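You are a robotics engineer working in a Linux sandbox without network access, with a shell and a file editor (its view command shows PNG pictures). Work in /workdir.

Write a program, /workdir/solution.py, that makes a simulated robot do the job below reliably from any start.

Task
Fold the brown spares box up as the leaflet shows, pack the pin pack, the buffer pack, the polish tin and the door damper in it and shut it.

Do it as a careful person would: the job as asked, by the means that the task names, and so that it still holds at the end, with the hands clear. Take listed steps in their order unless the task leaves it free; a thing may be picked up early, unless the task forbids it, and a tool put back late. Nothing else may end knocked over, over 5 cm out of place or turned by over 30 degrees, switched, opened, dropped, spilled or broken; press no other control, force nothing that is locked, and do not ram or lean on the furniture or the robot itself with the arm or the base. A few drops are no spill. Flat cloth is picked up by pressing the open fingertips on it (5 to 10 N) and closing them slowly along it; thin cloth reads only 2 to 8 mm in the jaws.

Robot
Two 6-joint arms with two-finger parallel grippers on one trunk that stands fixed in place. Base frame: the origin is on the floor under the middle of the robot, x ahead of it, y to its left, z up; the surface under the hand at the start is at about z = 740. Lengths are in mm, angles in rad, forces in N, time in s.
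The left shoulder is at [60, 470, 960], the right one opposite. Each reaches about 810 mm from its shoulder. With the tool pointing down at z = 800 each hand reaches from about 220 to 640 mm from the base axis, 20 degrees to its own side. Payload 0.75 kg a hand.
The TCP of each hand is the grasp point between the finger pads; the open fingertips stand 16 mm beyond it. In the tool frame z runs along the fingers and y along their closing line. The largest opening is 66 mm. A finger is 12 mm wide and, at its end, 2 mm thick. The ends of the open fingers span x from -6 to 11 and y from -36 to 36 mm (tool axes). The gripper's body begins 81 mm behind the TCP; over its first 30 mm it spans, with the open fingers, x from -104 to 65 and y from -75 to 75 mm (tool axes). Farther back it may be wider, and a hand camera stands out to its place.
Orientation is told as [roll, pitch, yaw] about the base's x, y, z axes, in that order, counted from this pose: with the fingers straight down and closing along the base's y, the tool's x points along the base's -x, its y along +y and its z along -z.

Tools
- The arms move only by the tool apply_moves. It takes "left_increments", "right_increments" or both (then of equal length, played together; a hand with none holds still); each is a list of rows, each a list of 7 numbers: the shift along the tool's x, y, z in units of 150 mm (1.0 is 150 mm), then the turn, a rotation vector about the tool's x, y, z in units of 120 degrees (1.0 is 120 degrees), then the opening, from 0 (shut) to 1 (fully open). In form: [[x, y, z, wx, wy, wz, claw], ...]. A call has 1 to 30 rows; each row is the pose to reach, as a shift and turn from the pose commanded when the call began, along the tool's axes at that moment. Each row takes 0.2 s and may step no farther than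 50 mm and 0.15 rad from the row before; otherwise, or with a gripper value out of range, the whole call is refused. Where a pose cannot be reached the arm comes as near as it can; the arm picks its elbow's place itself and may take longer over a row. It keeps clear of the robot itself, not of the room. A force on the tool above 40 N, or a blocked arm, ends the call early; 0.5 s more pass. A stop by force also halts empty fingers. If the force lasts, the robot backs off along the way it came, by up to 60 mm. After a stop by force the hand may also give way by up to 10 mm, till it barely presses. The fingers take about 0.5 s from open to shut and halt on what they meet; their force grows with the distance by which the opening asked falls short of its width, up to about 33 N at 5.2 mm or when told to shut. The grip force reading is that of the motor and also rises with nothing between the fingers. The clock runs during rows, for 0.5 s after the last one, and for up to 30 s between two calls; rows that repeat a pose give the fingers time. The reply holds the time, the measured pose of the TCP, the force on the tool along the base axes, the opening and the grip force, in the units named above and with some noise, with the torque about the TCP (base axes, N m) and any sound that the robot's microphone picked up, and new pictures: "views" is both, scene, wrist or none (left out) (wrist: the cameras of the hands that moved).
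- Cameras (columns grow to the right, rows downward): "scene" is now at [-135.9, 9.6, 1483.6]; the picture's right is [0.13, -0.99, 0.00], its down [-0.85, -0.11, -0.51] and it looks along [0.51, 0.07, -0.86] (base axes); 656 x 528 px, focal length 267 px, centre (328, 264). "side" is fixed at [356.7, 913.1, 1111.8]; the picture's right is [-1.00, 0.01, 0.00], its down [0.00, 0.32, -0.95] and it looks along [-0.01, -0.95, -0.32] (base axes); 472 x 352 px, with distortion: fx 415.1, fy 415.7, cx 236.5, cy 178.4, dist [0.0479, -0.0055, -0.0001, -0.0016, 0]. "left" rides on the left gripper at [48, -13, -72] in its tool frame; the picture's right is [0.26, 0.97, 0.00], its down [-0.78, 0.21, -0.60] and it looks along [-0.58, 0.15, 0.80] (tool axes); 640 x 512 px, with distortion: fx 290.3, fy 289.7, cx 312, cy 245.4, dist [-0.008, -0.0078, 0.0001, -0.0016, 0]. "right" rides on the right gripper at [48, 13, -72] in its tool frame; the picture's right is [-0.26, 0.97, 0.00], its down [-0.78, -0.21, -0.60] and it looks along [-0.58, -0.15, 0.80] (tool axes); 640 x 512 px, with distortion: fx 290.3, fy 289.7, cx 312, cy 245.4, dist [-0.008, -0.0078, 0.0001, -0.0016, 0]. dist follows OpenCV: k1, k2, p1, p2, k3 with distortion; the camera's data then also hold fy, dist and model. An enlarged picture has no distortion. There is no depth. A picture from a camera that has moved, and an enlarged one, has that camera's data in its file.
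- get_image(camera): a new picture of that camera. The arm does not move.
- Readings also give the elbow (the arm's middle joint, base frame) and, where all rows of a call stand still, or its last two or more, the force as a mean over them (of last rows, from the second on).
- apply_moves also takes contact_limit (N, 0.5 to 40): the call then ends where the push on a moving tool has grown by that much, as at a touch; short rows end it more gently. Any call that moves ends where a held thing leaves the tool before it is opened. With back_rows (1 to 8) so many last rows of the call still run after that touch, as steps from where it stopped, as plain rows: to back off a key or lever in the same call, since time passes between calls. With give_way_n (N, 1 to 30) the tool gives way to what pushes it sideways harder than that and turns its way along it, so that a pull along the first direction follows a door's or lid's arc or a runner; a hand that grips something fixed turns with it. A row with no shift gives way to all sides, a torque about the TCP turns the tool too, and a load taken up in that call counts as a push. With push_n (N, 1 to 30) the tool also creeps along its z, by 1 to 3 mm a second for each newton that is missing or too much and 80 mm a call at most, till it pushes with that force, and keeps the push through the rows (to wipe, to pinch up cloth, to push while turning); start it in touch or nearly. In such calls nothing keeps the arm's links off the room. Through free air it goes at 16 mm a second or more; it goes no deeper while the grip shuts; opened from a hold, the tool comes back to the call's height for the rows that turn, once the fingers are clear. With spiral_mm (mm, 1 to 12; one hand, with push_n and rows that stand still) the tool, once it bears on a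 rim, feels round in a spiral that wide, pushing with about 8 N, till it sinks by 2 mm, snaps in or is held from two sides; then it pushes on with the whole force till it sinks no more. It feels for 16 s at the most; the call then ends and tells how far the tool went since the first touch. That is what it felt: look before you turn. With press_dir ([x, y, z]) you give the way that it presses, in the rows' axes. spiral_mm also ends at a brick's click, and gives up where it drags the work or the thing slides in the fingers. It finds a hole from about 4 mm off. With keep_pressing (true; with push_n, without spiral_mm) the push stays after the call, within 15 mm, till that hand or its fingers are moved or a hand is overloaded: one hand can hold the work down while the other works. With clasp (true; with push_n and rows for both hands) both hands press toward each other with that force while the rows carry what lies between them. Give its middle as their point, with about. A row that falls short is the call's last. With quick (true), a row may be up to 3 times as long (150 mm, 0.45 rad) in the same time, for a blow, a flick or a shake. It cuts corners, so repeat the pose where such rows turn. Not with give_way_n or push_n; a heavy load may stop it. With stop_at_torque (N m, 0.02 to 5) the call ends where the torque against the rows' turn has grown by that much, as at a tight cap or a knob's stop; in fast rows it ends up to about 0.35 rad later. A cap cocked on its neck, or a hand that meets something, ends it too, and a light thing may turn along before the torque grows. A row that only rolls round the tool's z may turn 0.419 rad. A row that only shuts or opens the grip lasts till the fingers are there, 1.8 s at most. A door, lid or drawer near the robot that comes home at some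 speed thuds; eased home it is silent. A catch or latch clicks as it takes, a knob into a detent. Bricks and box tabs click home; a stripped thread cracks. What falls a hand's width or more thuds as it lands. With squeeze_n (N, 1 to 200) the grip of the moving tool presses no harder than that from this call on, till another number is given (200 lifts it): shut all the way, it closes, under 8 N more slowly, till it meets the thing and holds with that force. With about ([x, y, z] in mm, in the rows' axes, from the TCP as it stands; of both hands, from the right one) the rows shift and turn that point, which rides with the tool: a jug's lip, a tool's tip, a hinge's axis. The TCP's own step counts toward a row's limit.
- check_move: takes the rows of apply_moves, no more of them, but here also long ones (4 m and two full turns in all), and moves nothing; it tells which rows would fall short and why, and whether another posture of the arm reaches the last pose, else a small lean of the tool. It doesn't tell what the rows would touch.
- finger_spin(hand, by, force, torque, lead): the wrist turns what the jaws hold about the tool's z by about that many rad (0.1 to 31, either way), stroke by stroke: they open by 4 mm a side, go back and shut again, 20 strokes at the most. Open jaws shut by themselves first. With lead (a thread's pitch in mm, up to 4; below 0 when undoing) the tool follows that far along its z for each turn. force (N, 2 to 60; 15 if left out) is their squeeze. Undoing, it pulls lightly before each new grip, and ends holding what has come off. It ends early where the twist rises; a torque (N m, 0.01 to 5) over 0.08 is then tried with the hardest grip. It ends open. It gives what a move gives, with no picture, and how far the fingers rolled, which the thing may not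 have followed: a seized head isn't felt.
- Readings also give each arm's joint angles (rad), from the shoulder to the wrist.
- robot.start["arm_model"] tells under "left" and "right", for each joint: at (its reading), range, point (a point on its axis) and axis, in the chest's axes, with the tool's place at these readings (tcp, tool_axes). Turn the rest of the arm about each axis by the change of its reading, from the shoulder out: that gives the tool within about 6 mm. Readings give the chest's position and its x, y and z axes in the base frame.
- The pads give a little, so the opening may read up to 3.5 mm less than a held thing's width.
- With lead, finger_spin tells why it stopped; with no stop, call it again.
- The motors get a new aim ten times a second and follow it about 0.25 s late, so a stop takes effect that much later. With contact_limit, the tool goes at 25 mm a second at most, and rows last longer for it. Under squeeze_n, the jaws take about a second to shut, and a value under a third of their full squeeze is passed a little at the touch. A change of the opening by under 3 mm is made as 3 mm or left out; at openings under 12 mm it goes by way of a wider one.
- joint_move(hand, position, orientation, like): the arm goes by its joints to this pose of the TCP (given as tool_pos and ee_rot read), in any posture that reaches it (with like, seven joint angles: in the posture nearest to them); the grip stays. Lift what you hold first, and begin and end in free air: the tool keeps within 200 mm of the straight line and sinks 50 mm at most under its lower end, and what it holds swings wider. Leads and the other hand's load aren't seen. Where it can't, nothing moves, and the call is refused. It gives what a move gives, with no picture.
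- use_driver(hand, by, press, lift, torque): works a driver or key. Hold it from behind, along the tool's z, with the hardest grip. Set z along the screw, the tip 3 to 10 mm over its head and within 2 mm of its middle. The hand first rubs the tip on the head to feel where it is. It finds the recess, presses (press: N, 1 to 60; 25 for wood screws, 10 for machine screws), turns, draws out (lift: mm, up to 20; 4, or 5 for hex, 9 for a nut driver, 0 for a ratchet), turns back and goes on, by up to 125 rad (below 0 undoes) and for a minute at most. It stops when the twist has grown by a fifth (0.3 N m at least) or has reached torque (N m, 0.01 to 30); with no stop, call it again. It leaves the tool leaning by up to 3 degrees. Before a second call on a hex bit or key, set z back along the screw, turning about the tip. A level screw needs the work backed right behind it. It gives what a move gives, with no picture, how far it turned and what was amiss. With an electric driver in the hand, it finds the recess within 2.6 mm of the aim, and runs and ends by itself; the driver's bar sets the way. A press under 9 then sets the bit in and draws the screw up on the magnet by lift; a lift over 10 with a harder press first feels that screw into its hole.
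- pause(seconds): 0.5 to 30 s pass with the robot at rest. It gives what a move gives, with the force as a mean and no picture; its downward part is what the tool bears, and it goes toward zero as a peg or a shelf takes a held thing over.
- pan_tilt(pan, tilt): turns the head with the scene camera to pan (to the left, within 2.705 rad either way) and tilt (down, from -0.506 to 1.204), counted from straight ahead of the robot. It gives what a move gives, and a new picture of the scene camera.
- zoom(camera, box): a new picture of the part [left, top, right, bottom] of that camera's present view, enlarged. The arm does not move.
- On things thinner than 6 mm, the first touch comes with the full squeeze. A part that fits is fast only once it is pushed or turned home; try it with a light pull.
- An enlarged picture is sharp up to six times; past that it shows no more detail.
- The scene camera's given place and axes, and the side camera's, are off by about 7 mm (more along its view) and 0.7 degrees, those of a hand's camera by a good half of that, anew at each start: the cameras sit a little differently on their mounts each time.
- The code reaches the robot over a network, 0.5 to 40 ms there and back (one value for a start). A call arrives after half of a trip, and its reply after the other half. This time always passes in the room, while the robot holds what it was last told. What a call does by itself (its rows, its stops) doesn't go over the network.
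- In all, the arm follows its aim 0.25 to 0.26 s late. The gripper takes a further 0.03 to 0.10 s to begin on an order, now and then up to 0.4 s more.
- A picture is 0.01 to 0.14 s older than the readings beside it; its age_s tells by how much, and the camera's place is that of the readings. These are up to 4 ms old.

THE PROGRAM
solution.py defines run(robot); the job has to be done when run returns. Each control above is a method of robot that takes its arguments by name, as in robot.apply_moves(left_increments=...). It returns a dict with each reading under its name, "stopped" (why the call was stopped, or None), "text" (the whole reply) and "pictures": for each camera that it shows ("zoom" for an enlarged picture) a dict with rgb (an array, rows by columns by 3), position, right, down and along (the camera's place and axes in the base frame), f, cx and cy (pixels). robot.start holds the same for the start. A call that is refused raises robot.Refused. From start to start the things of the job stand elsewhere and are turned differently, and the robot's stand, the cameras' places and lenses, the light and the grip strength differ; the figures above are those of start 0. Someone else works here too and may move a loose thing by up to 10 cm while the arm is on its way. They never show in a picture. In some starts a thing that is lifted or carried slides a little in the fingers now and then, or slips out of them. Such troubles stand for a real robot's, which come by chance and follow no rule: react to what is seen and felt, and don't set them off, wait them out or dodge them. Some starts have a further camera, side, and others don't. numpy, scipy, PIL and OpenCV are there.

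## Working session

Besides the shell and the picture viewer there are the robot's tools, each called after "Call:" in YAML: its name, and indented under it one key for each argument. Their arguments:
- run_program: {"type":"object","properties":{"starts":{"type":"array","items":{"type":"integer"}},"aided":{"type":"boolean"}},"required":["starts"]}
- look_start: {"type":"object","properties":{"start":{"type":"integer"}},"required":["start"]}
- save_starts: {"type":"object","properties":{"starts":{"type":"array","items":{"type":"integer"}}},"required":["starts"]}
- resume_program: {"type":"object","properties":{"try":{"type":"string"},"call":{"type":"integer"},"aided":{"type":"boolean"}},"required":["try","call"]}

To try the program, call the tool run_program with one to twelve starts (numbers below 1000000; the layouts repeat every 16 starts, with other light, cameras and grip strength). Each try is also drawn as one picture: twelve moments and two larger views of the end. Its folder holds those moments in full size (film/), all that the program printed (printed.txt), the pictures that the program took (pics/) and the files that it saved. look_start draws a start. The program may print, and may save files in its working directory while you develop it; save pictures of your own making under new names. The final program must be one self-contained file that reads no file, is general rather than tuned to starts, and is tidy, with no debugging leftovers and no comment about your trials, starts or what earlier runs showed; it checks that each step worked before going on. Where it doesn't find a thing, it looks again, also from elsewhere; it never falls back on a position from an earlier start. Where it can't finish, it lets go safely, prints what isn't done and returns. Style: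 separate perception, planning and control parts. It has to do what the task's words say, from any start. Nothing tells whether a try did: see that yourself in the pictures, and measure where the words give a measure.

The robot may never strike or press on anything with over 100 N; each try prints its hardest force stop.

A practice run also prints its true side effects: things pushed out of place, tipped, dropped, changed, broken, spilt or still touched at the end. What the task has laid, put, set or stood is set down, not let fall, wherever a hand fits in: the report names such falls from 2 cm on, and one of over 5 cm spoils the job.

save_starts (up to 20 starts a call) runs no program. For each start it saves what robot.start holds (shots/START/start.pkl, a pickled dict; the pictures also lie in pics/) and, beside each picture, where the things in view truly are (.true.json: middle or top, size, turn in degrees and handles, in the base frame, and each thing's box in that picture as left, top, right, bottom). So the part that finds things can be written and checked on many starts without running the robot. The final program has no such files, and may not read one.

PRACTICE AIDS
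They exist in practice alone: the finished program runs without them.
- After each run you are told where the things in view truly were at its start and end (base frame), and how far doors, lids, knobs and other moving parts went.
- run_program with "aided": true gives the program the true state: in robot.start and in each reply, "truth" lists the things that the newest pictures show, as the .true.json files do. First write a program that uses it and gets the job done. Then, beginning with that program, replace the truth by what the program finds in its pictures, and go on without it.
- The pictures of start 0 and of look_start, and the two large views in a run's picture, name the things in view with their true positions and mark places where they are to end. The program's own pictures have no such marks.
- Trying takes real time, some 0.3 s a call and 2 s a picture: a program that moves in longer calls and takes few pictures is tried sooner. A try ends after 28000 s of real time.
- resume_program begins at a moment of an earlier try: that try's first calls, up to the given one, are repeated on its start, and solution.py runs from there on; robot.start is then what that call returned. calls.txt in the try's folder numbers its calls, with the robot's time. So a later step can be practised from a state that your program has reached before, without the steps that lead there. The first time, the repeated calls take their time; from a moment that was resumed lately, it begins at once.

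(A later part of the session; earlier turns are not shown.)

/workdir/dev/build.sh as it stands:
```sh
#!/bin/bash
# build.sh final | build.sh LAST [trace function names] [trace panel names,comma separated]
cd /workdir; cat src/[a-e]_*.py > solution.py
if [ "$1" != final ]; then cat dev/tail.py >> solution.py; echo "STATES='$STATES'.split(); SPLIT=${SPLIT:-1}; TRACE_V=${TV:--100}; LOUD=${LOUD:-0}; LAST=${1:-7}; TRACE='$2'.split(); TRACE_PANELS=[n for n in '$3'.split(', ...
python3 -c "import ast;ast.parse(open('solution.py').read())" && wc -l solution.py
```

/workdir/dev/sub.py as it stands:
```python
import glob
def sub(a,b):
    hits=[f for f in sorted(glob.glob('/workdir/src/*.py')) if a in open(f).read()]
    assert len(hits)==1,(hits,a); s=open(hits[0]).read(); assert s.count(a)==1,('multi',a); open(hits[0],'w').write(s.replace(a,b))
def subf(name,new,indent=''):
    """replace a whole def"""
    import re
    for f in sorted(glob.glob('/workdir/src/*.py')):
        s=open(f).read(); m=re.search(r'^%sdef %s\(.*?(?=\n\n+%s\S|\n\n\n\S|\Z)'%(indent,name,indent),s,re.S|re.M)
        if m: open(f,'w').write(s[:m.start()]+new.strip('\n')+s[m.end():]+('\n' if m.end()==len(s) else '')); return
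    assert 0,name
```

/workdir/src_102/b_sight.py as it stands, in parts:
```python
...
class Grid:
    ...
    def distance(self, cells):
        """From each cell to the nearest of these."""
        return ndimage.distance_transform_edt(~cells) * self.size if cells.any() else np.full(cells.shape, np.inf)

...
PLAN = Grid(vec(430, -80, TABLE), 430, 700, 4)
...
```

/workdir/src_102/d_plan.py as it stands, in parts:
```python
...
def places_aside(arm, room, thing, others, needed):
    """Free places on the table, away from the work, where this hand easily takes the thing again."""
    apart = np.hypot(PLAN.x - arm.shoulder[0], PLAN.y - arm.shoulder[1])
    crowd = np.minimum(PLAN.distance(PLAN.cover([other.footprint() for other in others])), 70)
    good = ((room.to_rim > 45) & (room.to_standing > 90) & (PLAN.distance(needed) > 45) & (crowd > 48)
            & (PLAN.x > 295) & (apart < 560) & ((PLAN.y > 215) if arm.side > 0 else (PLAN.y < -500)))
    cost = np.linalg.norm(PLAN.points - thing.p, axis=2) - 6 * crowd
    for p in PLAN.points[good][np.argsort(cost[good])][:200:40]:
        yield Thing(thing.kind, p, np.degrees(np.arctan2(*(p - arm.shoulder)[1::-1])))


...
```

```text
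truly, at the start (base frame, mm): brown spares box middle [332.0, -94.0, 741.0], turned 155.0 degrees; pin pack middle [526.0, 213.0, 750.0], turned -97.0 degrees; brown spares box inside top [331.0, -95.0, 743.0], turned 155.0 degrees; buffer pack middle [553.0, 88.0, 749.0], turned 89.0 degrees; polish tin middle [321.0, 257.0, 749.0], turned 172.0 degrees; door damper middle [534.0, 323.0, 748.0], turned -114.0 degrees; brown spares box right side middle [221.0, -42.0, 741.0], turned to 0.0 degrees (shut 90.0, open 0.0); brown spares box right front ear middle [266.0, 55.0, 741.0], turned to -0.0 degrees (shut 90.0, open 0.0); brown spares box front wall middle [377.0, 4.0, 741.0], turned to -0.0 degrees (shut 90.0, open 0.0); brown spares box wall top middle [389.0, 30.0, 741.0], turned to -0.0 degrees (shut 90.0, open 0.0); brown spares box inner wall middle [401.0, 56.0, 741.0], turned to -0.0 degrees (shut 90.0, open 0.0); brown spares box right back ear middle [176.0, -139.0, 741.0], turned to 0.0 degrees (shut 90.0, open 0.0); brown spares box back wall middle [287.0, -191.0, 741.0], turned to -0.0 degrees (shut 90.0, open 0.0); brown spares box left side middle [443.0, -145.0, 741.0], turned to 0.0 degrees (shut 90.0, open 0.0); brown spares box left front ear middle [488.0, -47.0, 741.0], turned to -0.0 degrees (shut 90.0, open 0.0); brown spares box left back ear middle [398.0, -242.0, 741.0], turned to 0.0 degrees (shut 90.0, open 0.0)
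truly, at the end (base frame, mm): brown spares box middle [381.0, 70.0, 741.0], turned 179.0 degrees; pin pack middle [418.0, 92.0, 753.0], turned -91.0 degrees; brown spares box inside top [381.0, 68.0, 743.0], turned 179.0 degrees; buffer pack middle [343.0, 92.0, 752.0], turned 90.0 degrees; polish tin middle [419.0, 27.0, 752.0], turned 124.0 degrees; door damper middle [341.0, 34.0, 751.0], turned 180.0 degrees; brown spares box wall top middle [382.0, 149.0, 793.0], turned to 83.6 degrees (shut 90.0, open 0.0); brown spares box right front ear middle [315.0, 149.0, 767.0], turned to 89.6 degrees (shut 90.0, open 0.0); brown spares box front wall middle [382.0, 152.0, 767.0], turned to 89.5 degrees (shut 90.0, open 0.0); brown spares box inner wall middle [382.0, 145.0, 768.0], turned to 95.5 degrees (shut 90.0, open 0.0); brown spares box lid flap middle [382.0, 140.0, 766.0], turned to 85.5 degrees (shut 90.0, open 0.0); brown spares box left front ear middle [449.0, 148.0, 767.0], turned to 89.6 degrees (shut 90.0, open 0.0)
truly, parts that move: brown spares box right side turns from 90 (shut) to 0 (open) degrees: 0 at the start, 0 to 156.6 on the way, 89.9 at the end; brown spares box right front ear turns from 90 (shut) to 0 (open) degrees: -0 at the start, -64.5 to 149.3 on the way, 89.6 at the end; brown spares box front wall turns from 90 (shut) to 0 (open) degrees: -0 at the start, -0 to 90.6 on the way, 89.5 at the end; brown spares box wall top turns from 90 (shut) to 0 (open) degrees: -0 at the start, -0.1 to 97.6 on the way, 83.6 at the end; brown spares box inner wall turns from 90 (shut) to 0 (open) degrees: -0 at the start, -1.5 to 108 on the way, 95.5 at the end; brown spares box right back ear turns from 90 (shut) to 0 (open) degrees: 0 at the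 start, -64.5 to 154 on the way, 89.5 at the end; brown spares box back wall turns from 90 (shut) to 0 (open) degrees: -0 at the start, -0.3 to 90.5 on the way, 87.7 at the end; brown spares box left side turns from 90 (shut) to 0 (open) degrees: 0 at the start, 0 to 158.4 on the way, 90.1 at the end
END call 713 t 1214

start 216: the program ran to its end; ended at 1346 s after 808 calls; force stops 0; side effects: none; picture: runs/103_start216/film.png
truly, at the start (base frame, mm): brown spares box middle [430.0, -203.0, 741.0], turned -177.0 degrees; pin pack middle [457.0, 81.0, 750.0], turned 163.0 degrees; brown spares box inside top [430.0, -205.0, 743.0], turned -177.0 degrees; buffer pack middle [469.0, 182.0, 749.0], turned -78.0 degrees; polish tin middle [637.0, -112.0, 749.0], turned 63.0 degrees; door damper middle [536.0, 138.0, 748.0], turned 78.0 degrees; brown spares box right side middle [308.0, -210.0, 741.0], turned to 0.0 degrees (shut 90.0, open 0.0); brown spares box right back ear middle [314.0, -316.0, 741.0], turned to 0.0 degrees (shut 90.0, open 0.0); brown spares box back wall middle [436.0, -310.0, 741.0], turned to -0.0 degrees (shut 90.0, open 0.0); brown spares box right front ear middle [302.0, -102.0, 741.0], turned to -0.0 degrees (shut 90.0, open 0.0); brown spares box inner wall middle [421.0, -39.0, 741.0], turned to -0.0 degrees (shut 90.0, open 0.0); brown spares box front wall middle [424.0, -96.0, 741.0], turned to -0.0 degrees (shut 90.0, open 0.0); brown spares box wall top middle [423.0, -67.0, 741.0], turned to -0.0 degrees (shut 90.0, open 0.0); brown spares box right lid wing middle [330.0, -421.0, 741.0], turned to 0.0 degrees (shut 90.0, open 0.0); brown spares box lid middle [442.0, -412.0, 741.0], turned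 to 0.0 degrees (shut 90.0, open 0.0); brown spares box left side middle [552.0, -196.0, 741.0], turned to 0.0 degrees (shut 90.0, open 0.0)
truly, at the end (base frame, mm): brown spares box middle [384.0, 47.0, 741.0], turned 180.0 degrees; pin pack middle [421.0, 68.0, 753.0], turned 89.0 degrees; brown spares box inside top [384.0, 46.0, 743.0], turned 180.0 degrees; buffer pack middle [347.0, 71.0, 752.0], turned -90.0 degrees; polish tin middle [422.0, 9.0, 752.0], turned 124.0 degrees; door damper middle [343.0, 10.0, 751.0], turned 179.0 degrees; brown spares box wall top middle [385.0, 126.0, 793.0], turned to 82.8 degrees (shut 90.0, open 0.0); brown spares box right front ear middle [317.0, 126.0, 767.0], turned to 89.6 degrees (shut 90.0, open 0.0); brown spares box front wall middle [385.0, 129.0, 767.0], turned to 89.5 degrees (shut 90.0, open 0.0); brown spares box inner wall middle [384.0, 122.0, 768.0], turned to 96.3 degrees (shut 90.0, open 0.0); brown spares box lid flap middle [384.0, 118.0, 766.0], turned to 85.5 degrees (shut 90.0, open 0.0); brown spares box left front ear middle [452.0, 126.0, 767.0], turned to 89.6 degrees (shut 90.0, open 0.0)
truly, parts that move: brown spares box right side turns from 90 (shut) to 0 (open) degrees: 0 at the start, 0 to 156.6 on the way, 90 at the end; brown spares box right back ear turns from 90 (shut) to 0 (open) degrees: 0 at the start, -64.5 to 157.2 on the way, 89.6 at the end; brown spares box back wall turns from 90 (shut) to 0 (open) degrees: -0 at the start, -0.2 to 90.5 on the way, 87.7 at the end; brown spares box right front ear turns from 90 (shut) to 0 (open) degrees: -0 at the start, -64.6 to 147.9 on the way, 89.6 at the end; brown spares box inner wall turns from 90 (shut) to 0 (open) degrees: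 -0 at the start, -1.5 to 109.3 on the way, 96.3 at the end; brown spares box front wall turns from 90 (shut) to 0 (open) degrees: -0 at the start, -0 to 90.5 on the way, 89.5 at the end; brown spares box wall top turns from 90 (shut) to 0 (open) degrees: -0 at the start, -0.1 to 98.2 on the way, 82.8 at the end; brown spares box right lid wing turns from 90 (shut) to 0 (open) degrees: 0 at the start, 0 to 170.3 on the way, 100.4 at the end
END call 808 t 1346

start 217: the program ran to its end; ended at 1299 s after 771 calls; force stops 0; side effects: none; picture: runs/103_start217/film.png
truly, at the start (base frame, mm): brown spares box middle [332.0, -210.0, 741.0], turned 175.0 degrees; pin pack middle [388.0, 84.0, 750.0], turned 62.0 degrees; brown spares box inside top [332.0, -212.0, 743.0], turned 175.0 degrees; buffer pack middle [498.0, 112.0, 749.0], turned -82.0 degrees; polish tin middle [290.0, 58.0, 749.0], turned 53.0 degrees; door damper middle [589.0, 139.0, 748.0], turned -64.0 degrees; brown spares box front wall middle [341.0, -103.0, 741.0], turned to -0.0 degrees (shut 90.0, open 0.0); brown spares box wall top middle [343.0, -75.0, 741.0], turned to -0.0 degrees (shut 90.0, open 0.0); brown spares box inner wall middle [345.0, -46.0, 741.0], turned to -0.0 degrees (shut 90.0, open 0.0); brown spares box right front ear middle [219.0, -93.0, 741.0], turned to -0.0 degrees (shut 90.0, open 0.0); brown spares box right side middle [210.0, -200.0, 741.0], turned to 0.0 degrees (shut 90.0, open 0.0); brown spares box left front ear middle [462.0, -113.0, 741.0], turned to -0.0 degrees (shut 90.0, open 0.0); brown spares box left side middle [454.0, -220.0, 741.0], turned to 0.0 degrees (shut 90.0, open 0.0); brown spares box back wall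 middle [323.0, -317.0, 741.0], turned to -0.0 degrees (shut 90.0, open 0.0); brown spares box right back ear middle [202.0, -307.0, 741.0], turned to 0.0 degrees (shut 90.0, open 0.0); brown spares box left back ear middle [445.0, -327.0, 741.0], turned to 0.0 degrees (shut 90.0, open 0.0)
truly, at the end (base frame, mm): brown spares box middle [393.0, 61.0, 741.0], turned 179.0 degrees; pin pack middle [429.0, 78.0, 753.0], turned 89.0 degrees; brown spares box inside top [393.0, 60.0, 743.0], turned 179.0 degrees; buffer pack middle [355.0, 80.0, 752.0], turned -91.0 degrees; polish tin middle [429.0, 17.0, 752.0], turned 19.0 degrees; door damper middle [369.0, 25.0, 751.0], turned -2.0 degrees; brown spares box wall top middle [394.0, 140.0, 793.0], turned to 83.2 degrees (shut 90.0, open 0.0); brown spares box right front ear middle [327.0, 141.0, 767.0], turned to 89.6 degrees (shut 90.0, open 0.0); brown spares box front wall middle [394.0, 143.0, 767.0], turned to 89.5 degrees (shut 90.0, open 0.0); brown spares box inner wall middle [394.0, 136.0, 768.0], turned to 95.9 degrees (shut 90.0, open 0.0); brown spares box lid flap middle [394.0, 131.0, 765.0], turned to 85.0 degrees (shut 90.0, open 0.0); brown spares box left front ear middle [462.0, 138.0, 767.0], turned to 89.6 degrees (shut 90.0, open 0.0)
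truly, parts that move: brown spares box front wall turns from 90 (shut) to 0 (open) degrees: -0 at the start, -0 to 90.7 on the way, 89.5 at the end; brown spares box wall top turns from 90 (shut) to 0 (open) degrees: -0 at the start, -0.1 to 98.4 on the way, 83.2 at the end; brown spares box inner wall turns from 90 (shut) to 0 (open) degrees: -0 at the start, -1.5 to 107.9 on the way, 95.9 at the end; brown spares box right front ear turns from 90 (shut) to 0 (open) degrees: -0 at the start, -62.1 to 148 on the way, 89.6 at the end; brown spares box right side turns from 90 (shut) to 0 (open) degrees: 0 at the start, 0 to 155.9 on the way, 90 at the end; brown spares box left front ear turns from 90 (shut) to 0 (open) degrees: -0 at the start, -30.2 to 144.3 on the way, 89.6 at the end; brown spares box left side turns from 90 (shut) to 0 (open) degrees: 0 at the start, 0 to 147.4 on the way, 89.5 at the end; brown spares box back wall turns from 90 (shut) to 0 (open) degrees: -0 at the start, -0.5 to 90.5 on the way, 87.7 at the end
END call 771 t 1299

start 218: the program ran to its end; ended at 1304 s after 730 calls; force stops 0; side effects: none; picture: runs/103_start218/film.png
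truly, at the start (base frame, mm): brown spares box middle [448.0, -102.0, 741.0], turned 157.0 degrees; pin pack middle [287.0, 77.0, 750.0], turned 81.0 degrees; brown spares box inside top [447.0, -104.0, 743.0], turned 157.0 degrees; buffer pack middle [431.0, 196.0, 749.0], turned 69.0 degrees; polish tin middle [577.0, 321.0, 749.0], turned 71.0 degrees; door damper middle [509.0, 244.0, 748.0], turned -96.0 degrees; brown spares box right front ear middle [377.0, 44.0, 741.0], turned to -0.0 degrees (shut 90.0, open 0.0); brown spares box inner wall middle [511.0, 50.0, 741.0], turned to -0.0 degrees (shut 90.0, open 0.0); brown spares box right back ear middle [294.0, -154.0, 741.0], turned to 0.0 degrees (shut 90.0, open 0.0); brown spares box right side middle [335.0, -55.0, 741.0], turned to 0.0 degrees (shut 90.0, open 0.0); brown spares box wall top middle [500.0, 24.0, 741.0], turned to -0.0 degrees (shut 90.0, open 0.0); brown spares box front wall middle [489.0, -3.0, 741.0], turned to -0.0 degrees (shut 90.0, open 0.0); brown spares box right lid wing middle [263.0, -255.0, 741.0], turned to 0.0 degrees (shut 90.0, open 0.0); brown spares box back wall middle [407.0, -201.0, 741.0], turned to -0.0 degrees (shut 90.0, open 0.0); brown spares box lid middle [368.0, -295.0, 741.0], turned to 0.0 degrees (shut 90.0, open 0.0); brown spares box left front ear middle [602.0, -50.0, 741.0], turned to -0.0 degrees (shut 90.0, open 0.0)
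truly, at the end (base frame, mm): brown spares box middle [386.0, 50.0, 741.0], turned -179.0 degrees; pin pack middle [422.0, 73.0, 753.0], turned 91.0 degrees; brown spares box inside top [386.0, 48.0, 743.0], turned -179.0 degrees; buffer pack middle [349.0, 73.0, 752.0], turned 91.0 degrees; polish tin middle [425.0, 9.0, 752.0], turned -3.0 degrees; door damper middle [347.0, 13.0, 751.0], turned -179.0 degrees; brown spares box wall top middle [385.0, 129.0, 793.0], turned to 83.1 degrees (shut 90.0, open 0.0); brown spares box front wall middle [385.0, 132.0, 767.0], turned to 89.5 degrees (shut 90.0, open 0.0); brown spares box right front ear middle [317.0, 127.0, 767.0], turned to 89.6 degrees (shut 90.0, open 0.0); brown spares box inner wall middle [385.0, 125.0, 768.0], turned to 96.1 degrees (shut 90.0, open 0.0); brown spares box lid flap middle [385.0, 120.0, 765.0], turned to 85.2 degrees (shut 90.0, open 0.0); brown spares box left front ear middle [452.0, 130.0, 767.0], turned to 89.6 degrees (shut 90.0, open 0.0)
truly, parts that move: brown spares box right front ear turns from 90 (shut) to 0 (open) degrees: -0 at the start, -67.6 to 148.7 on the way, 89.6 at the end; brown spares box inner wall turns from 90 (shut) to 0 (open) degrees: -0 at the start, -0 to 107.3 on the way, 96.1 at the end; brown spares box right back ear turns from 90 (shut) to 0 (open) degrees: 0 at the start, -67.5 to 158.8 on the way, 89.5 at the end; brown spares box right side turns from 90 (shut) to 0 (open) degrees: 0 at the start, 0 to 157.6 on the way, 89.9 at the end; brown spares box wall top turns from 90 (shut) to 0 (open) degrees: -0 at the start, -0.1 to 97.6 on the way, 83.1 at the end; brown spares box front wall turns from 90 (shut) to 0 (open) degrees: -0 at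 the start, -0 to 90.6 on the way, 89.5 at the end; brown spares box right lid wing turns from 90 (shut) to 0 (open) degrees: 0 at the start, 0 to 171.8 on the way, 101.3 at the end; brown spares box back wall turns from 90 (shut) to 0 (open) degrees: -0 at the start, -0.5 to 90.6 on the way, 87.7 at the end
END call 730 t 1304

start 219: the program ran to its end; ended at 1196 s after 681 calls; force stops 0; side effects: none; picture: runs/103_start219/film.png
truly, at the start (base frame, mm): brown spares box middle [359.0, 10.0, 741.0], turned 178.0 degrees; pin pack middle [294.0, 256.0, 750.0], turned 78.0 degrees; brown spares box inside top [359.0, 9.0, 743.0], turned 178.0 degrees; buffer pack middle [474.0, 258.0, 749.0], turned 151.0 degrees; polish tin middle [575.0, 207.0, 749.0], turned -77.0 degrees; door damper middle [378.0, 284.0, 748.0], turned -62.0 degrees; brown spares box right side middle [237.0, 14.0, 741.0], turned to 0.0 degrees (shut 90.0, open 0.0); brown spares box right back ear middle [234.0, -93.0, 741.0], turned to 0.0 degrees (shut 90.0, open 0.0); brown spares box back wall middle [356.0, -97.0, 741.0], turned to -0.0 degrees (shut 90.0, open 0.0); brown spares box right front ear middle [240.0, 121.0, 741.0], turned to -0.0 degrees (shut 90.0, open 0.0); brown spares box front wall middle [362.0, 118.0, 741.0], turned to -0.0 degrees (shut 90.0, open 0.0); brown spares box wall top middle [363.0, 146.0, 741.0], turned to -0.0 degrees (shut 90.0, open 0.0); brown spares box inner wall middle [363.0, 175.0, 741.0], turned to -0.0 degrees (shut 90.0, open 0.0); brown spares box left side middle [481.0, 7.0, 741.0], turned to 0.0 degrees (shut 90.0, open 0.0); brown spares box right lid wing middle [241.0, -199.0, 741.0], turned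 to 0.0 degrees (shut 90.0, open 0.0); brown spares box lid middle [353.0, -199.0, 741.0], turned to 0.0 degrees (shut 90.0, open 0.0)
truly, at the end (base frame, mm): brown spares box middle [381.0, 49.0, 741.0], turned 180.0 degrees; pin pack middle [420.0, 71.0, 753.0], turned 89.0 degrees; brown spares box inside top [381.0, 47.0, 743.0], turned 180.0 degrees; buffer pack middle [345.0, 71.0, 752.0], turned 89.0 degrees; polish tin middle [418.0, 8.0, 752.0], turned 42.0 degrees; door damper middle [355.0, 11.0, 751.0], turned 0.0 degrees; brown spares box wall top middle [382.0, 127.0, 793.0], turned to 83.8 degrees (shut 90.0, open 0.0); brown spares box right front ear middle [314.0, 127.0, 767.0], turned to 89.6 degrees (shut 90.0, open 0.0); brown spares box front wall middle [382.0, 130.0, 767.0], turned to 89.5 degrees (shut 90.0, open 0.0); brown spares box inner wall middle [382.0, 123.0, 768.0], turned to 95.3 degrees (shut 90.0, open 0.0); brown spares box lid flap middle [382.0, 119.0, 767.0], turned to 85.9 degrees (shut 90.0, open 0.0); brown spares box left front ear middle [449.0, 127.0, 767.0], turned to 89.6 degrees (shut 90.0, open 0.0)
truly, parts that move: brown spares box right side turns from 90 (shut) to 0 (open) degrees: 0 at the start, 0 to 157.3 on the way, 90.1 at the end; brown spares box right back ear turns from 90 (shut) to 0 (open) degrees: 0 at the start, -66.9 to 157.1 on the way, 89.7 at the end; brown spares box back wall turns from 90 (shut) to 0 (open) degrees: -0 at the start, -0.6 to 90.5 on the way, 87.7 at the end; brown spares box right front ear turns from 90 (shut) to 0 (open) degrees: -0 at the start, -66.9 to 151.7 on the way, 89.6 at the end; brown spares box front wall turns from 90 (shut) to 0 (open) degrees: -0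 at the start, -0 to 90.6 on the way, 89.5 at the end; brown spares box wall top turns from 90 (shut) to 0 (open) degrees: -0 at the start, -0.1 to 98.3 on the way, 83.8 at the end; brown spares box inner wall turns from 90 (shut) to 0 (open) degrees: -0 at the start, -1.5 to 109.1 on the way, 95.3 at the end; brown spares box left side turns from 90 (shut) to 0 (open) degrees: 0 at the start, 0 to 148.6 on the way, 90.1 at the end
   #378 TROUBLE the polish tin has moved @ carry:1573
END call 681 t 1196

start 220: the program ran to its end; ended at 1429 s after 865 calls; force stops 0; side effects: none; picture: runs/103_start220/film.png
truly, at the start (base frame, mm): brown spares box middle [315.0, -128.0, 741.0], turned -149.0 degrees; pin pack middle [407.0, 131.0, 750.0], turned -168.0 degrees; brown spares box inside top [316.0, -129.0, 743.0], turned -149.0 degrees; buffer pack middle [566.0, 53.0, 749.0], turned -7.0 degrees; polish tin middle [222.0, 198.0, 749.0], turned -74.0 degrees; door damper middle [309.0, 122.0, 748.0], turned -154.0 degrees; brown spares box back wall middle [370.0, -220.0, 741.0], turned to -0.0 degrees (shut 90.0, open 0.0); brown spares box left side middle [419.0, -65.0, 741.0], turned to 0.0 degrees (shut 90.0, open 0.0); brown spares box right side middle [210.0, -191.0, 741.0], turned to 0.0 degrees (shut 90.0, open 0.0); brown spares box front wall middle [259.0, -36.0, 741.0], turned to -0.0 degrees (shut 90.0, open 0.0); brown spares box left back ear middle [475.0, -156.0, 741.0], turned to 0.0 degrees (shut 90.0, open 0.0); brown spares box right back ear middle [266.0, -283.0, 741.0], turned to 0.0 degrees (shut 90.0, open 0.0); brown spares box wall top middle [244.0, -12.0, 741.0], turned to -0.0 degrees (shut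 90.0, open 0.0); brown spares box left front ear middle [364.0, 27.0, 741.0], turned to -0.0 degrees (shut 90.0, open 0.0); brown spares box right front ear middle [155.0, -99.0, 741.0], turned to -0.0 degrees (shut 90.0, open 0.0); brown spares box inner wall middle [230.0, 13.0, 741.0], turned to -0.0 degrees (shut 90.0, open 0.0)
truly, at the end (base frame, mm): brown spares box middle [387.0, 52.0, 741.0], turned -180.0 degrees; pin pack middle [428.0, 69.0, 753.0], turned 90.0 degrees; brown spares box inside top [387.0, 50.0, 743.0], turned -180.0 degrees; buffer pack middle [351.0, 73.0, 752.0], turned -89.0 degrees; polish tin middle [426.0, 8.0, 752.0], turned 0.0 degrees; door damper middle [352.0, 14.0, 751.0], turned -180.0 degrees; brown spares box wall top middle [387.0, 130.0, 793.0], turned to 80.9 degrees (shut 90.0, open 0.0); brown spares box right front ear middle [319.0, 130.0, 767.0], turned to 89.6 degrees (shut 90.0, open 0.0); brown spares box front wall middle [387.0, 133.0, 767.0], turned to 89.5 degrees (shut 90.0, open 0.0); brown spares box inner wall middle [387.0, 126.0, 768.0], turned to 98.2 degrees (shut 90.0, open 0.0); brown spares box lid flap middle [387.0, 122.0, 766.0], turned to 85.6 degrees (shut 90.0, open 0.0); brown spares box left front ear middle [454.0, 130.0, 767.0], turned to 89.6 degrees (shut 90.0, open 0.0); leaflet middle [665.0, -223.0, 873.0], turned -77.0 degrees
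truly, parts that move: brown spares box back wall turns from 90 (shut) to 0 (open) degrees: -0 at the start, -0.3 to 90.5 on the way, 87.7 at the end; brown spares box left side turns from 90 (shut) to 0 (open) degrees: 0 at the start, 0 to 156.3 on the way, 90.1 at the end; brown spares box right side turns from 90 (shut) to 0 (open) degrees: 0 at the start, 0 to 157.1 on the way, 90.1 at the end; brown spares box front wall turns from 90 (shut) to 0 (open) degrees: -0 at the start, -0 to 90.5 on the way, 89.5 at the end; brown spares box left back ear turns from 90 (shut) to 0 (open) degrees: 0 at the start, -62.9 to 154.4 on the way, 89.7 at the end; brown spares box right back ear turns from 90 (shut) to 0 (open) degrees: 0 at the start, -66.3 to 160.1 on the way, 89.6 at the end; brown spares box wall top turns from 90 (shut) to 0 (open) degrees: -0 at the start, -0.1 to 97.5 on the way, 80.9 at the end; brown spares box left front ear turns from 90 (shut) to 0 (open) degrees: -0 at the start, -63 to 150.8 on the way, 89.6 at the end
END call 865 t 1429

start 221: the program ran to its end; ended at 1224 s after 712 calls; force stops 0; side effects: none; picture: runs/103_start221/film.png
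truly, at the start (base frame, mm): brown spares box middle [437.0, -202.0, 741.0], turned -163.0 degrees; pin pack middle [584.0, 97.0, 750.0], turned -29.0 degrees; brown spares box inside top [437.0, -204.0, 743.0], turned -163.0 degrees; buffer pack middle [325.0, 53.0, 749.0], turned -166.0 degrees; polish tin middle [408.0, 277.0, 749.0], turned 101.0 degrees; door damper middle [499.0, 204.0, 748.0], turned -148.0 degrees; brown spares box front wall middle [406.0, -99.0, 741.0], turned to -0.0 degrees (shut 90.0, open 0.0); brown spares box right side middle [320.0, -237.0, 741.0], turned to 0.0 degrees (shut 90.0, open 0.0); brown spares box right front ear middle [289.0, -134.0, 741.0], turned to -0.0 degrees (shut 90.0, open 0.0); brown spares box wall top middle [398.0, -71.0, 741.0], turned to -0.0 degrees (shut 90.0, open 0.0); brown spares box inner wall middle [390.0, -44.0, 741.0], turned to -0.0 degrees (shut 90.0, open 0.0); brown spares box back wall middle [467.0, -305.0, 741.0], turned to -0.0 degrees (shut 90.0, open 0.0); brown spares box right back ear middle [350.0, -339.0, 741.0], turned to 0.0 degrees (shut 90.0, open 0.0); brown spares box left side middle [554.0, -167.0, 741.0], turned to 0.0 degrees (shut 90.0, open 0.0); brown spares box left front ear middle [523.0, -64.0, 741.0], turned to -0.0 degrees (shut 90.0, open 0.0); brown spares box left back ear middle [584.0, -270.0, 741.0], turned to 0.0 degrees (shut 90.0, open 0.0)
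truly, at the end (base frame, mm): brown spares box middle [386.0, 51.0, 741.0], turned -180.0 degrees; pin pack middle [422.0, 72.0, 753.0], turned -91.0 degrees; brown spares box inside top [386.0, 50.0, 743.0], turned -180.0 degrees; buffer pack middle [350.0, 74.0, 752.0], turned 90.0 degrees; polish tin middle [424.0, 7.0, 752.0], turned 41.0 degrees; door damper middle [347.0, 15.0, 751.0], turned -179.0 degrees; brown spares box wall top middle [385.0, 130.0, 793.0], turned to 83.3 degrees (shut 90.0, open 0.0); brown spares box front wall middle [385.0, 133.0, 767.0], turned to 89.5 degrees (shut 90.0, open 0.0); brown spares box right front ear middle [318.0, 129.0, 767.0], turned to 89.6 degrees (shut 90.0, open 0.0); brown spares box inner wall middle [385.0, 126.0, 768.0], turned to 95.8 degrees (shut 90.0, open 0.0); brown spares box lid flap middle [385.0, 122.0, 767.0], turned to 85.9 degrees (shut 90.0, open 0.0); brown spares box left front ear middle [452.0, 130.0, 767.0], turned to 89.6 degrees (shut 90.0, open 0.0)
truly, parts that move: brown spares box front wall turns from 90 (shut) to 0 (open) degrees: -0 at the start, -0 to 90.5 on the way, 89.5 at the end; brown spares box right side turns from 90 (shut) to 0 (open) degrees: 0 at the start, 0 to 157 on the way, 89.9 at the end; brown spares box right front ear turns from 90 (shut) to 0 (open) degrees: -0 at the start, -65.8 to 148.9 on the way, 89.6 at the end; brown spares box wall top turns from 90 (shut) to 0 (open) degrees: -0 at the start, -0.1 to 97.7 on the way, 83.3 at the end; brown spares box inner wall turns from 90 (shut) to 0 (open) degrees: -0 at the start, -1.5 to 107.8 on the way, 95.8 at the end; brown spares box back wall turns from 90 (shut) to 0 (open) degrees: -0 at the start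, -0.1 to 90.5 on the way, 87.7 at the end; brown spares box right back ear turns from 90 (shut) to 0 (open) degrees: 0 at the start, -65.8 to 157.3 on the way, 89.5 at the end; brown spares box left side turns from 90 (shut) to 0 (open) degrees: 0 at the start, 0 to 156.8 on the way, 89.9 at the end
END call 712 t 1224

start 222: the program ran to its end; ended at 1022 s after 603 calls; force stops 1, the hardest at 47 N; side effects: none; picture: runs/103_start222/film.png
truly, at the start (base frame, mm): brown spares box middle [274.0, -219.0, 741.0], turned 171.0 degrees; pin pack middle [258.0, 187.0, 750.0], turned 56.0 degrees; brown spares box inside top [273.0, -221.0, 743.0], turned 171.0 degrees; buffer pack middle [333.0, 53.0, 749.0], turned 57.0 degrees; polish tin middle [379.0, 201.0, 749.0], turned -129.0 degrees; door damper middle [465.0, 9.0, 748.0], turned 137.0 degrees; brown spares box left side middle [394.0, -239.0, 741.0], turned to 0.0 degrees (shut 90.0, open 0.0); brown spares box inner wall middle [299.0, -57.0, 741.0], turned to -0.0 degrees (shut 90.0, open 0.0); brown spares box left back ear middle [377.0, -344.0, 741.0], turned to 0.0 degrees (shut 90.0, open 0.0); brown spares box left front ear middle [411.0, -132.0, 741.0], turned to -0.0 degrees (shut 90.0, open 0.0); brown spares box back wall middle [257.0, -325.0, 741.0], turned to -0.0 degrees (shut 90.0, open 0.0); brown spares box front wall middle [290.0, -113.0, 741.0], turned to -0.0 degrees (shut 90.0, open 0.0); brown spares box wall top middle [295.0, -85.0, 741.0], turned to -0.0 degrees (shut 90.0, open 0.0); brown spares box left lid wing middle [351.0, -447.0, 741.0], turned to 0.0 degrees (shut 90.0, open 0.0); brown spares box lid middle [241.0, -426.0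, 741.0], turned to 0.0 degrees (shut 90.0, open 0.0); leaflet middle [685.0, -143.0, 873.0], turned -76.0 degrees
truly, at the end (base frame, mm): brown spares box middle [360.0, -55.0, 741.0], turned -180.0 degrees; pin pack middle [292.0, 233.0, 750.0], turned 135.0 degrees; brown spares box inside top [360.0, -56.0, 743.0], turned -180.0 degrees; buffer pack middle [477.0, 218.0, 749.0], turned 149.0 degrees; polish tin middle [379.0, 201.0, 749.0], turned -129.0 degrees; door damper middle [559.0, 267.0, 748.0], turned 158.0 degrees; brown spares box lid flap middle [362.0, -361.0, 742.0], turned to 0.2 degrees (shut 90.0, open 0.0); brown spares box lid middle [362.0, -264.0, 742.0], turned to -0.0 degrees (shut 90.0, open 0.0); brown spares box right lid wing middle [250.0, -268.0, 742.0], turned to 0.1 degrees (shut 90.0, open 0.0); brown spares box left lid wing middle [473.0, -266.0, 742.0], turned to 0.2 degrees (shut 90.0, open 0.0); brown spares box back wall middle [361.0, -162.0, 742.0], turned to 0.0 degrees (shut 90.0, open 0.0); brown spares box right back ear middle [293.0, -129.0, 767.0], turned to 97.9 degrees (shut 90.0, open 0.0); brown spares box left back ear middle [429.0, -132.0, 767.0], turned to 89.9 degrees (shut 90.0, open 0.0)
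truly, parts that move: brown spares box left side turns from 90 (shut) to 0 (open) degrees: 0 at the start, 0 to 151.5 on the way, 89 at the end; brown spares box inner wall turns from 90 (shut) to 0 (open) degrees: -0 at the start, -1.1 to 108.9 on the way, 105.8 at the end; brown spares box left back ear turns from 90 (shut) to 0 (open) degrees: 0 at the start, -46.6 to 155.1 on the way, 89.9 at the end; brown spares box left front ear turns from 90 (shut) to 0 (open) degrees: -0 at the start, -46.6 to 150 on the way, 89.6 at the end; brown spares box back wall turns from 90 (shut) to 0 (open) degrees: -0 at the start, -1 to 3.5 on the way, 0 at the end; brown spares box front wall turns from 90 (shut) to 0 (open) degrees: -0 at the start, -0 to 90.5 on the way, 89.6 at the end; brown spares box wall top turns from 90 (shut) to 0 (open) degrees: -0 at the start, -0.1 to 98.2 on the way, 70 at the end; brown spares box left lid wing turns from 90 (shut) to 0 (open) degrees: 0 at the start, 0 to 0.2 on the way, 0.2 at the end
   #110 inspect buffer pack [354.3 124.9 749. ] L [0.5 0.8 0. ] T [0. 0. 1.] flat | truth None None None
   #110 TROUBLE the fingers missed the buffer pack @ carry:1577 take_hold:1595
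   #505 TROUBLE stopped in row 3 (left hand): the force on the tool passed its limit at 47 N (the readings @ roll_front_wall:1811 roll_inner_wall:1846 _crease:2216
FAILED 3 stopped in row 3 (left hand): the force on the tool passed its limit at 47 N (the readings are from after the stop); the commanded pose is now the measured one

start 223: the program ran to its end; ended at 1396 s after 794 calls; force stops 0; side effects: none; picture: runs/103_start223/film.png
truly, at the start (base frame, mm): brown spares box middle [400.0, -226.0, 741.0], turned -175.0 degrees; pin pack middle [499.0, 120.0, 750.0], turned -170.0 degrees; brown spares box inside top [400.0, -228.0, 743.0], turned -175.0 degrees; buffer pack middle [404.0, 95.0, 749.0], turned 66.0 degrees; polish tin middle [538.0, 20.0, 749.0], turned 140.0 degrees; door damper middle [277.0, 32.0, 748.0], turned -40.0 degrees; brown spares box inner wall middle [386.0, -63.0, 741.0], turned to -0.0 degrees (shut 90.0, open 0.0); brown spares box wall top middle [388.0, -91.0, 741.0], turned to -0.0 degrees (shut 90.0, open 0.0); brown spares box front wall middle [391.0, -120.0, 741.0], turned to -0.0 degrees (shut 90.0, open 0.0); brown spares box right side middle [278.0, -237.0, 741.0], turned to 0.0 degrees (shut 90.0, open 0.0); brown spares box right front ear middle [269.0, -130.0, 741.0], turned to -0.0 degrees (shut 90.0, open 0.0); brown spares box back wall middle [409.0, -333.0, 741.0], turned to -0.0 degrees (shut 90.0, open 0.0); brown spares box right back ear middle [287.0, -343.0, 741.0], turned to 0.0 degrees (shut 90.0, open 0.0); brown spares box left front ear middle [512.0, -109.0, 741.0], turned to -0.0 degrees (shut 90.0, open 0.0); brown spares box left side middle [521.0, -216.0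, 741.0], turned to 0.0 degrees (shut 90.0, open 0.0); brown spares box left back ear middle [530.0, -323.0, 741.0], turned to 0.0 degrees (shut 90.0, open 0.0)
truly, at the end (base frame, mm): brown spares box middle [382.0, 49.0, 741.0], turned 180.0 degrees; pin pack middle [420.0, 71.0, 753.0], turned 90.0 degrees; brown spares box inside top [382.0, 47.0, 743.0], turned 180.0 degrees; buffer pack middle [345.0, 71.0, 752.0], turned 89.0 degrees; polish tin middle [419.0, 11.0, 752.0], turned 97.0 degrees; door damper middle [357.0, 13.0, 751.0], turned 0.0 degrees; brown spares box wall top middle [382.0, 127.0, 793.0], turned to 82.3 degrees (shut 90.0, open 0.0); brown spares box right front ear middle [315.0, 128.0, 767.0], turned to 89.6 degrees (shut 90.0, open 0.0); brown spares box front wall middle [382.0, 131.0, 767.0], turned to 89.5 degrees (shut 90.0, open 0.0); brown spares box inner wall middle [382.0, 124.0, 768.0], turned to 96.8 degrees (shut 90.0, open 0.0); brown spares box lid flap middle [382.0, 119.0, 766.0], turned to 85.6 degrees (shut 90.0, open 0.0); leaflet middle [691.0, -297.0, 873.0], turned -85.0 degrees; brown spares box left front ear middle [449.0, 127.0, 767.0], turned to 89.6 degrees (shut 90.0, open 0.0)
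truly, parts that move: brown spares box inner wall turns from 90 (shut) to 0 (open) degrees: -0 at the start, -1.6 to 109.2 on the way, 96.8 at the end; brown spares box wall top turns from 90 (shut) to 0 (open) degrees: -0 at the start, -0.1 to 98.1 on the way, 82.3 at the end; brown spares box front wall turns from 90 (shut) to 0 (open) degrees: -0 at the start, -0 to 90.5 on the way, 89.5 at the end; brown spares box right side turns from 90 (shut) to 0 (open) degrees: 0 at the start, 0 to 158 on the way, 90 at the end; brown spares box right front ear turns from 90 (shut) to 0 (open) degrees: -0 at the start, -69 to 150.9 on the way, 89.6 at the end; brown spares box back wall turns from 90 (shut) to 0 (open) degrees: -0 at the start, -0.1 to 90.5 on the way, 87.7 at the end; brown spares box right back ear turns from 90 (shut) to 0 (open) degrees: 0 at the start, -68.9 to 155.5 on the way, 89.6 at the end; brown spares box left front ear turns from 90 (shut) to 0 (open) degrees: -0 at the start, -65.1 to 145.5 on the way, 89.6 at the end
END call 794 t 1396
```

```bash
cd /workdir; sed -n '/^STEP 2/,$p' runs/103_start222/log.txt; echo ------; sed -n '/^STEP 1/,/^STEP 2/p' runs/103_start212/log.txt
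```

```text
STEP 2 fold the ears in call 277 t 445
   mark 278 near back
   #298 see (416,-74,179) ns 88 nfe -30 nbe 99 fs 90 ffe -21 fbe -21
   mark 299 near front
   #317 see (420,-75,178) ns 88 nbe 99 fs 90 ffe -21 fbe -21
   mark 318 far back
   #319 drag (420,-75,178)->(359,-65)
   #337 drag (368,-66,180)->(359,-65)
   #369 see (360,-66,180) ns 88 nbe 99 fs 90 ffe -21 fbe 92
   mark 370 far front
   #390 see (362,-62,180) ns 88 nbe 99 fs 90 ffe 93 fbe 92
   truth 
STEP 3 roll the front wall in call 391 t 632
   #427 see (365,-58,179) FW 38 top 5 IW 11 ns 88 nbe 99 fs 90 ffe 93 fbe 92
   mark 428
   #483 see (366,-56,179) FW 89 top 66 IW 108 ns 88 nbe 99 fs 90 ffe 93 fbe 92
   mark 484
   #503 stopped in row 3 (left hand): the force on the tool passed its limit at 47 N (the readings are from after the stop); the commanded pose is now the measured one
   #505 TROUBLE stopped in row 3 (left hand): the force on the tool passed its limit at 47 N (the readings @ roll_front_wall:1811 roll_inner_wall:1846 _crease:2216
   #510 see (367,-56,179) FW 54 top 23 IW 97 ns 88 nbe 99 fs 90 ffe 93 fbe 92
   mark 511
   #526 stopped in row 3 (left hand): the held thing left the tool; the commanded pose is now the measured one
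   #555 see (366,-57,179) FW 89 top 90 IW 92 ns 88 nbe 99 fs 90 ffe 93 fbe 92
   mark 556
   #571 stopped in row 3 (left hand): the held thing left the tool; the commanded pose is now the measured one
   #602 see (367,-57,180) FW 89 top 86 IW 88 ns 88 nbe 99 fs 90 ffe 93 fbe 92
FAILED 3 stopped in row 3 (left hand): the force on the tool passed its limit at 47 N (the readings are from after the stop); the commanded pose is now the measured one
------
STEP 1 fold the sides up call 64 t 118
   mark 65 far
   #66 carry l door damper (338,195)->(330,216) tilt 0 roll 0
   #84 carry l door damper (333,213)->(330,216) tilt 0 roll 0
   #102 carry l door damper (332,213)->(330,216) tilt 0 roll 0
   #118 carry l door damper (331,214)->(330,216) tilt 0 roll 0
   #134 carry l door damper (331,214)->(330,216) tilt 0 roll 0
   #152 carry l door damper (332,213)->(330,216) tilt 0 roll 0
   #170 carry l door damper (332,211)->(330,216) tilt 0 roll 0
   #188 carry l door damper (333,212)->(330,216) tilt 0 roll 0
   #208 drag (396,-37,161)->(350,-65)
   #224 TROUBLE the box could not be brought within reach @ fold_side:1735 bring:1514
   #226 see (356,-60,177)
   mark 227 far
      crease far side 124@7 141@7 145@7
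   #264 see (359,-65,177) fs 94 ffe -37 fbe -38
   mark 265 near
   #266 drag (359,-65,177)->(404,-65)
      crease near side 116@7 139@7 149@7
   #316 see (402,-67,179) ns 94 nfe -36 nbe -36 fs 94 ffe -37 fbe -38
STEP 2 fold the ears in call 317 t 493
```

View /workdir/runs/103_start222/film.png

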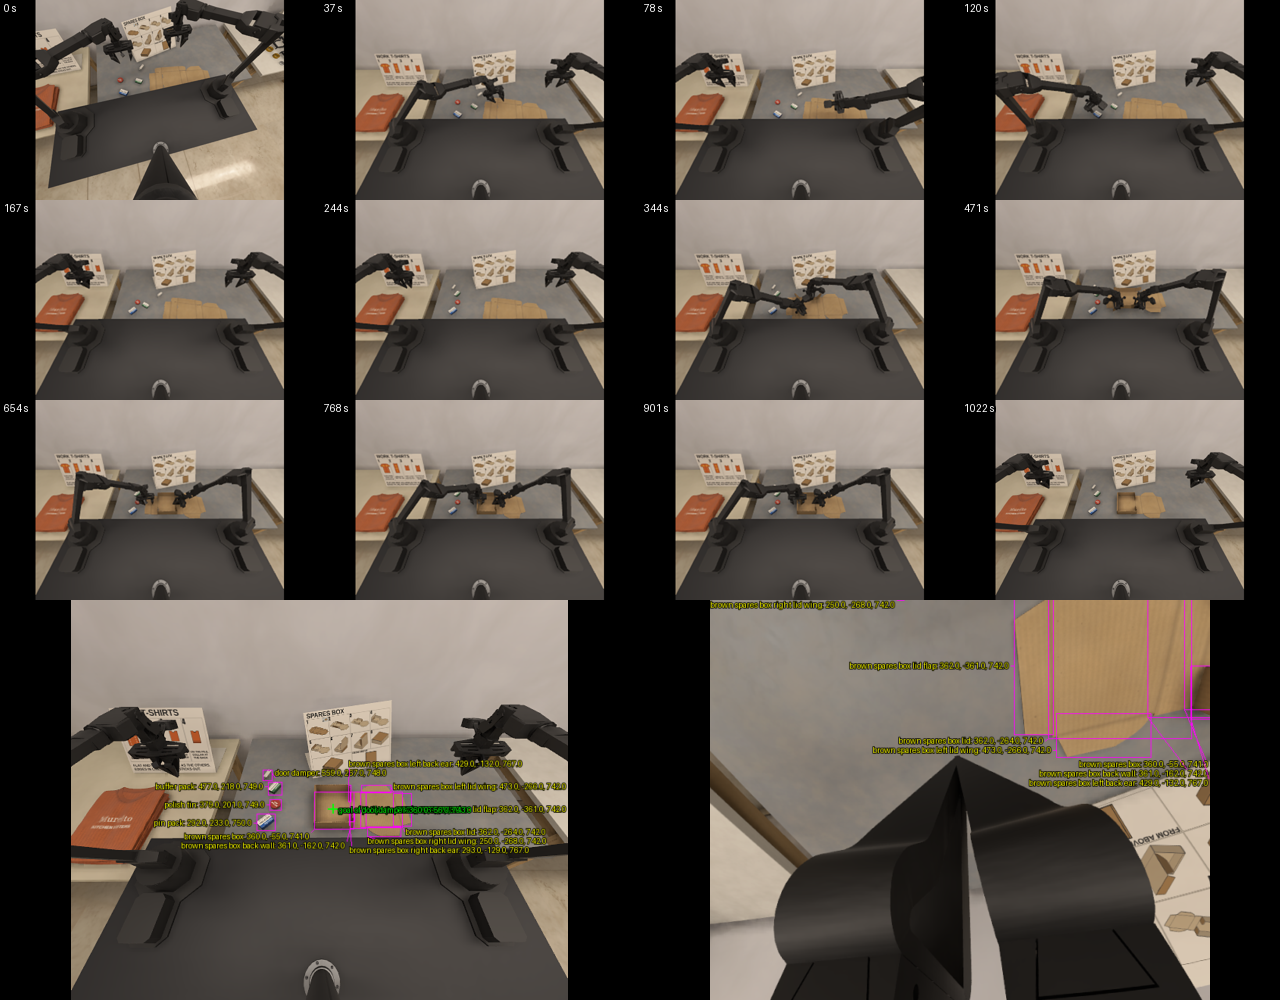

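```bash
cd /workdir && ls state | grep -E "^(222|212)_" | sort -t_ -k2 -n | tr '\n' ' '; grep -n "" runs/103_start222/calls.txt | sed -n '428p;484p'; sed -n '/^class Thing/,/^class Tumbled/p' src/*.py | head -40; grep -n "^KINDS" -A8 src/*.py; sed -n '/^class Grid/,/^PLAN/p' src/*.py
```

```text
222_111.8.pkl 222_112.8.pkl 212_118.1.pkl 212_119.1.pkl 212_334.8.pkl 222_357.4.pkl 212_404.5.pkl 222_444.6.pkl 222_445.6.pkl 222_482.6.pkl 212_493.4.pkl 212_494.4.pkl 222_518.6.pkl 212_531.7.pkl 212_566.2.pkl 222_595.6.pkl 212_601.5.pkl 222_632.0.pkl 212_635.4.pkl 222_706.8.pkl 212_708.9.pkl 212_778.4.pkl 222_805.2.pkl 212_835.4.pkl 222_855.4.pkl 222_938.5.pkl 212_996.1.pkl 212_997.1.pkl 212_1070.1.pkl 212_1141.7.pkl 212_1240.3.pkl 212_1241.3.pkl 428:428 706.8 s pause
484:484 805.2 s pause
class Thing(namedtuple("Thing", "kind p yaw")):
    """One of the things to be packed, with the point under its middle and the heading of its long side."""

    @property
    def round(self):
        return self.kind.length == self.kind.width

    def shape(self, length, width):
        if self.round:
            corners = [polar(0.5, angle) for angle in range(0, 360, 20)]
        else:
            corners = [(0.5, 0.5), (-0.5, 0.5), (-0.5, -0.5), (0.5, -0.5)]
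        return self.p + np.multiply(corners, (length, width)) @ turn(Z, self.yaw)[:, :2].T

    def footprint(self):
        return self.shape(self.kind.span, self.kind.width)

    def body(self, margin=0.0):
        base = self.shape(self.kind.length + margin, self.kind.width + margin)
        return np.vstack([base, base + Z * self.kind.height])


class Tumbled(namedtuple("Tumbled", "kind p R")):
src/a_model.py:230:KINDS = {"polish tin": Kind(47, 47, 19, 47, "red", 7, (-37, 41, 0)),
src/a_model.py-231-         "pin pack": Kind(62, 40, 20, 62, "blue", 20, (-37, -22, 0)),
src/a_model.py-232-         "buffer pack": Kind(55, 36, 18, 55, "green", 18, (37, -24, 0)),
src/a_model.py-233-         "door damper": Kind(52, 20, 17, 86, "white", 0, (33, 36, 90))}
src/a_model.py-234-
src/a_model.py-235-
src/a_model.py-236-class Thing(namedtuple("Thing", "kind p yaw")):
src/a_model.py-237-    """One of the things to be packed, with the point under its middle and the heading of its long side."""
src/a_model.py-238-
class Grid:
    """Square cells on a level plane, as seen from above."""

    def __init__(self, centre, half_x, half_y, size):
        self.size = size
        xs, ys = (np.arange(-(half // size), half // size + 1) * size for half in (half_x, half_y))
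        self.points = centre + np.stack(np.broadcast_arrays(xs[:, None], ys[None, :], 0), -1)
        self.x, self.y, self.z = self.points[..., 0], self.points[..., 1], centre[2]

    def view(self, picture, layer):
        return picture.sample(layer, picture.project(self.points))

    def index(self, points):
        steps = np.round((np.asarray(points) - self.points[0, 0]) / self.size).astype(int)
        return tuple(np.clip(steps[..., i], 0, self.x.shape[i] - 1) for i in (0, 1))

    def cover(self, shapes):
        cells = np.zeros(self.x.shape, np.uint8)
        for shape in shapes:
            corners = (shape - self.points[0, 0])[:, 1::-1] / self.size
            cv2.fillConvexPoly(cells, cv2.convexHull(np.int32(np.round(corners * 16))), 1, shift=4)
        return cells > 0

    def distance(self, cells):
        """From each cell to the nearest of these."""
        return ndimage.distance_transform_edt(~cells) * self.size if cells.any() else np.full(cells.shape, np.inf)

    def match(self, evidence, patterns):
        """The score, point and key of the pattern that fits best."""
        results = []
        for key, pattern in patterns.items():
            padded = np.pad(np.float32(evidence), len(pattern) // 2)
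            _, score, _, (j, i) = cv2.minMaxLoc(cv2.matchTemplate(padded, np.float32(pattern), cv2.TM_CCORR))
            results.append((score, self.points[i, j], key))
        return max(results, key=lambda result: result[0])


PLAN = Grid(vec(430, -80, TABLE), 430, 700, 4)
```

```bash
cd /workdir && PYTHONPATH=dev python3 - <<'E'
from sub import *
sub('''    good = ((room.to_rim > 45) & (room.to_standing > 90) & (PLAN.distance(needed) > 45) & (crowd > 48)
''', '''    clear = PLAN.distance(needed) > max(45, thing.kind.span / 2 + 15)
    good = (clear & (room.to_rim > 45) & (room.to_standing > 90) & (crowd > 48)
''')
E
HOOK='
def _once(self): 
    self.roll_front_wall(); self.look({"front wall": 95, "wall top": 100}, {"wall top": 100, "inner wall": 110})
Job.fold_front = _once
_b = Hands.bear
def _bear(self, arm, force, tries=4, b=_b):
    b(self, arm, force, tries)
    if arm.name == "left":
        JOB.sight.zoom([JOB.box.at(0, -80, 30)])
        print("   bear", force, *["%s %.0f" % (SHORT[n], SPY.fresh[n]["now"]) for n in TRACE_PANELS if n in SPY.fresh], np.int32(JOB.box.local(arm.pose()[0])), np.int32(JOB.box.R.T @ arm.force))
Hands.bear = _bear
' LOUD=1 SPLIT=0 TV=-80 STATES="222_706.8" dev/build.sh 3 "roll_inner_wall pinch_inner_wall ease_tabs_in roll_front_wall" "front wall,wall top,inner wall"
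```

```text
2251 solution.py
```

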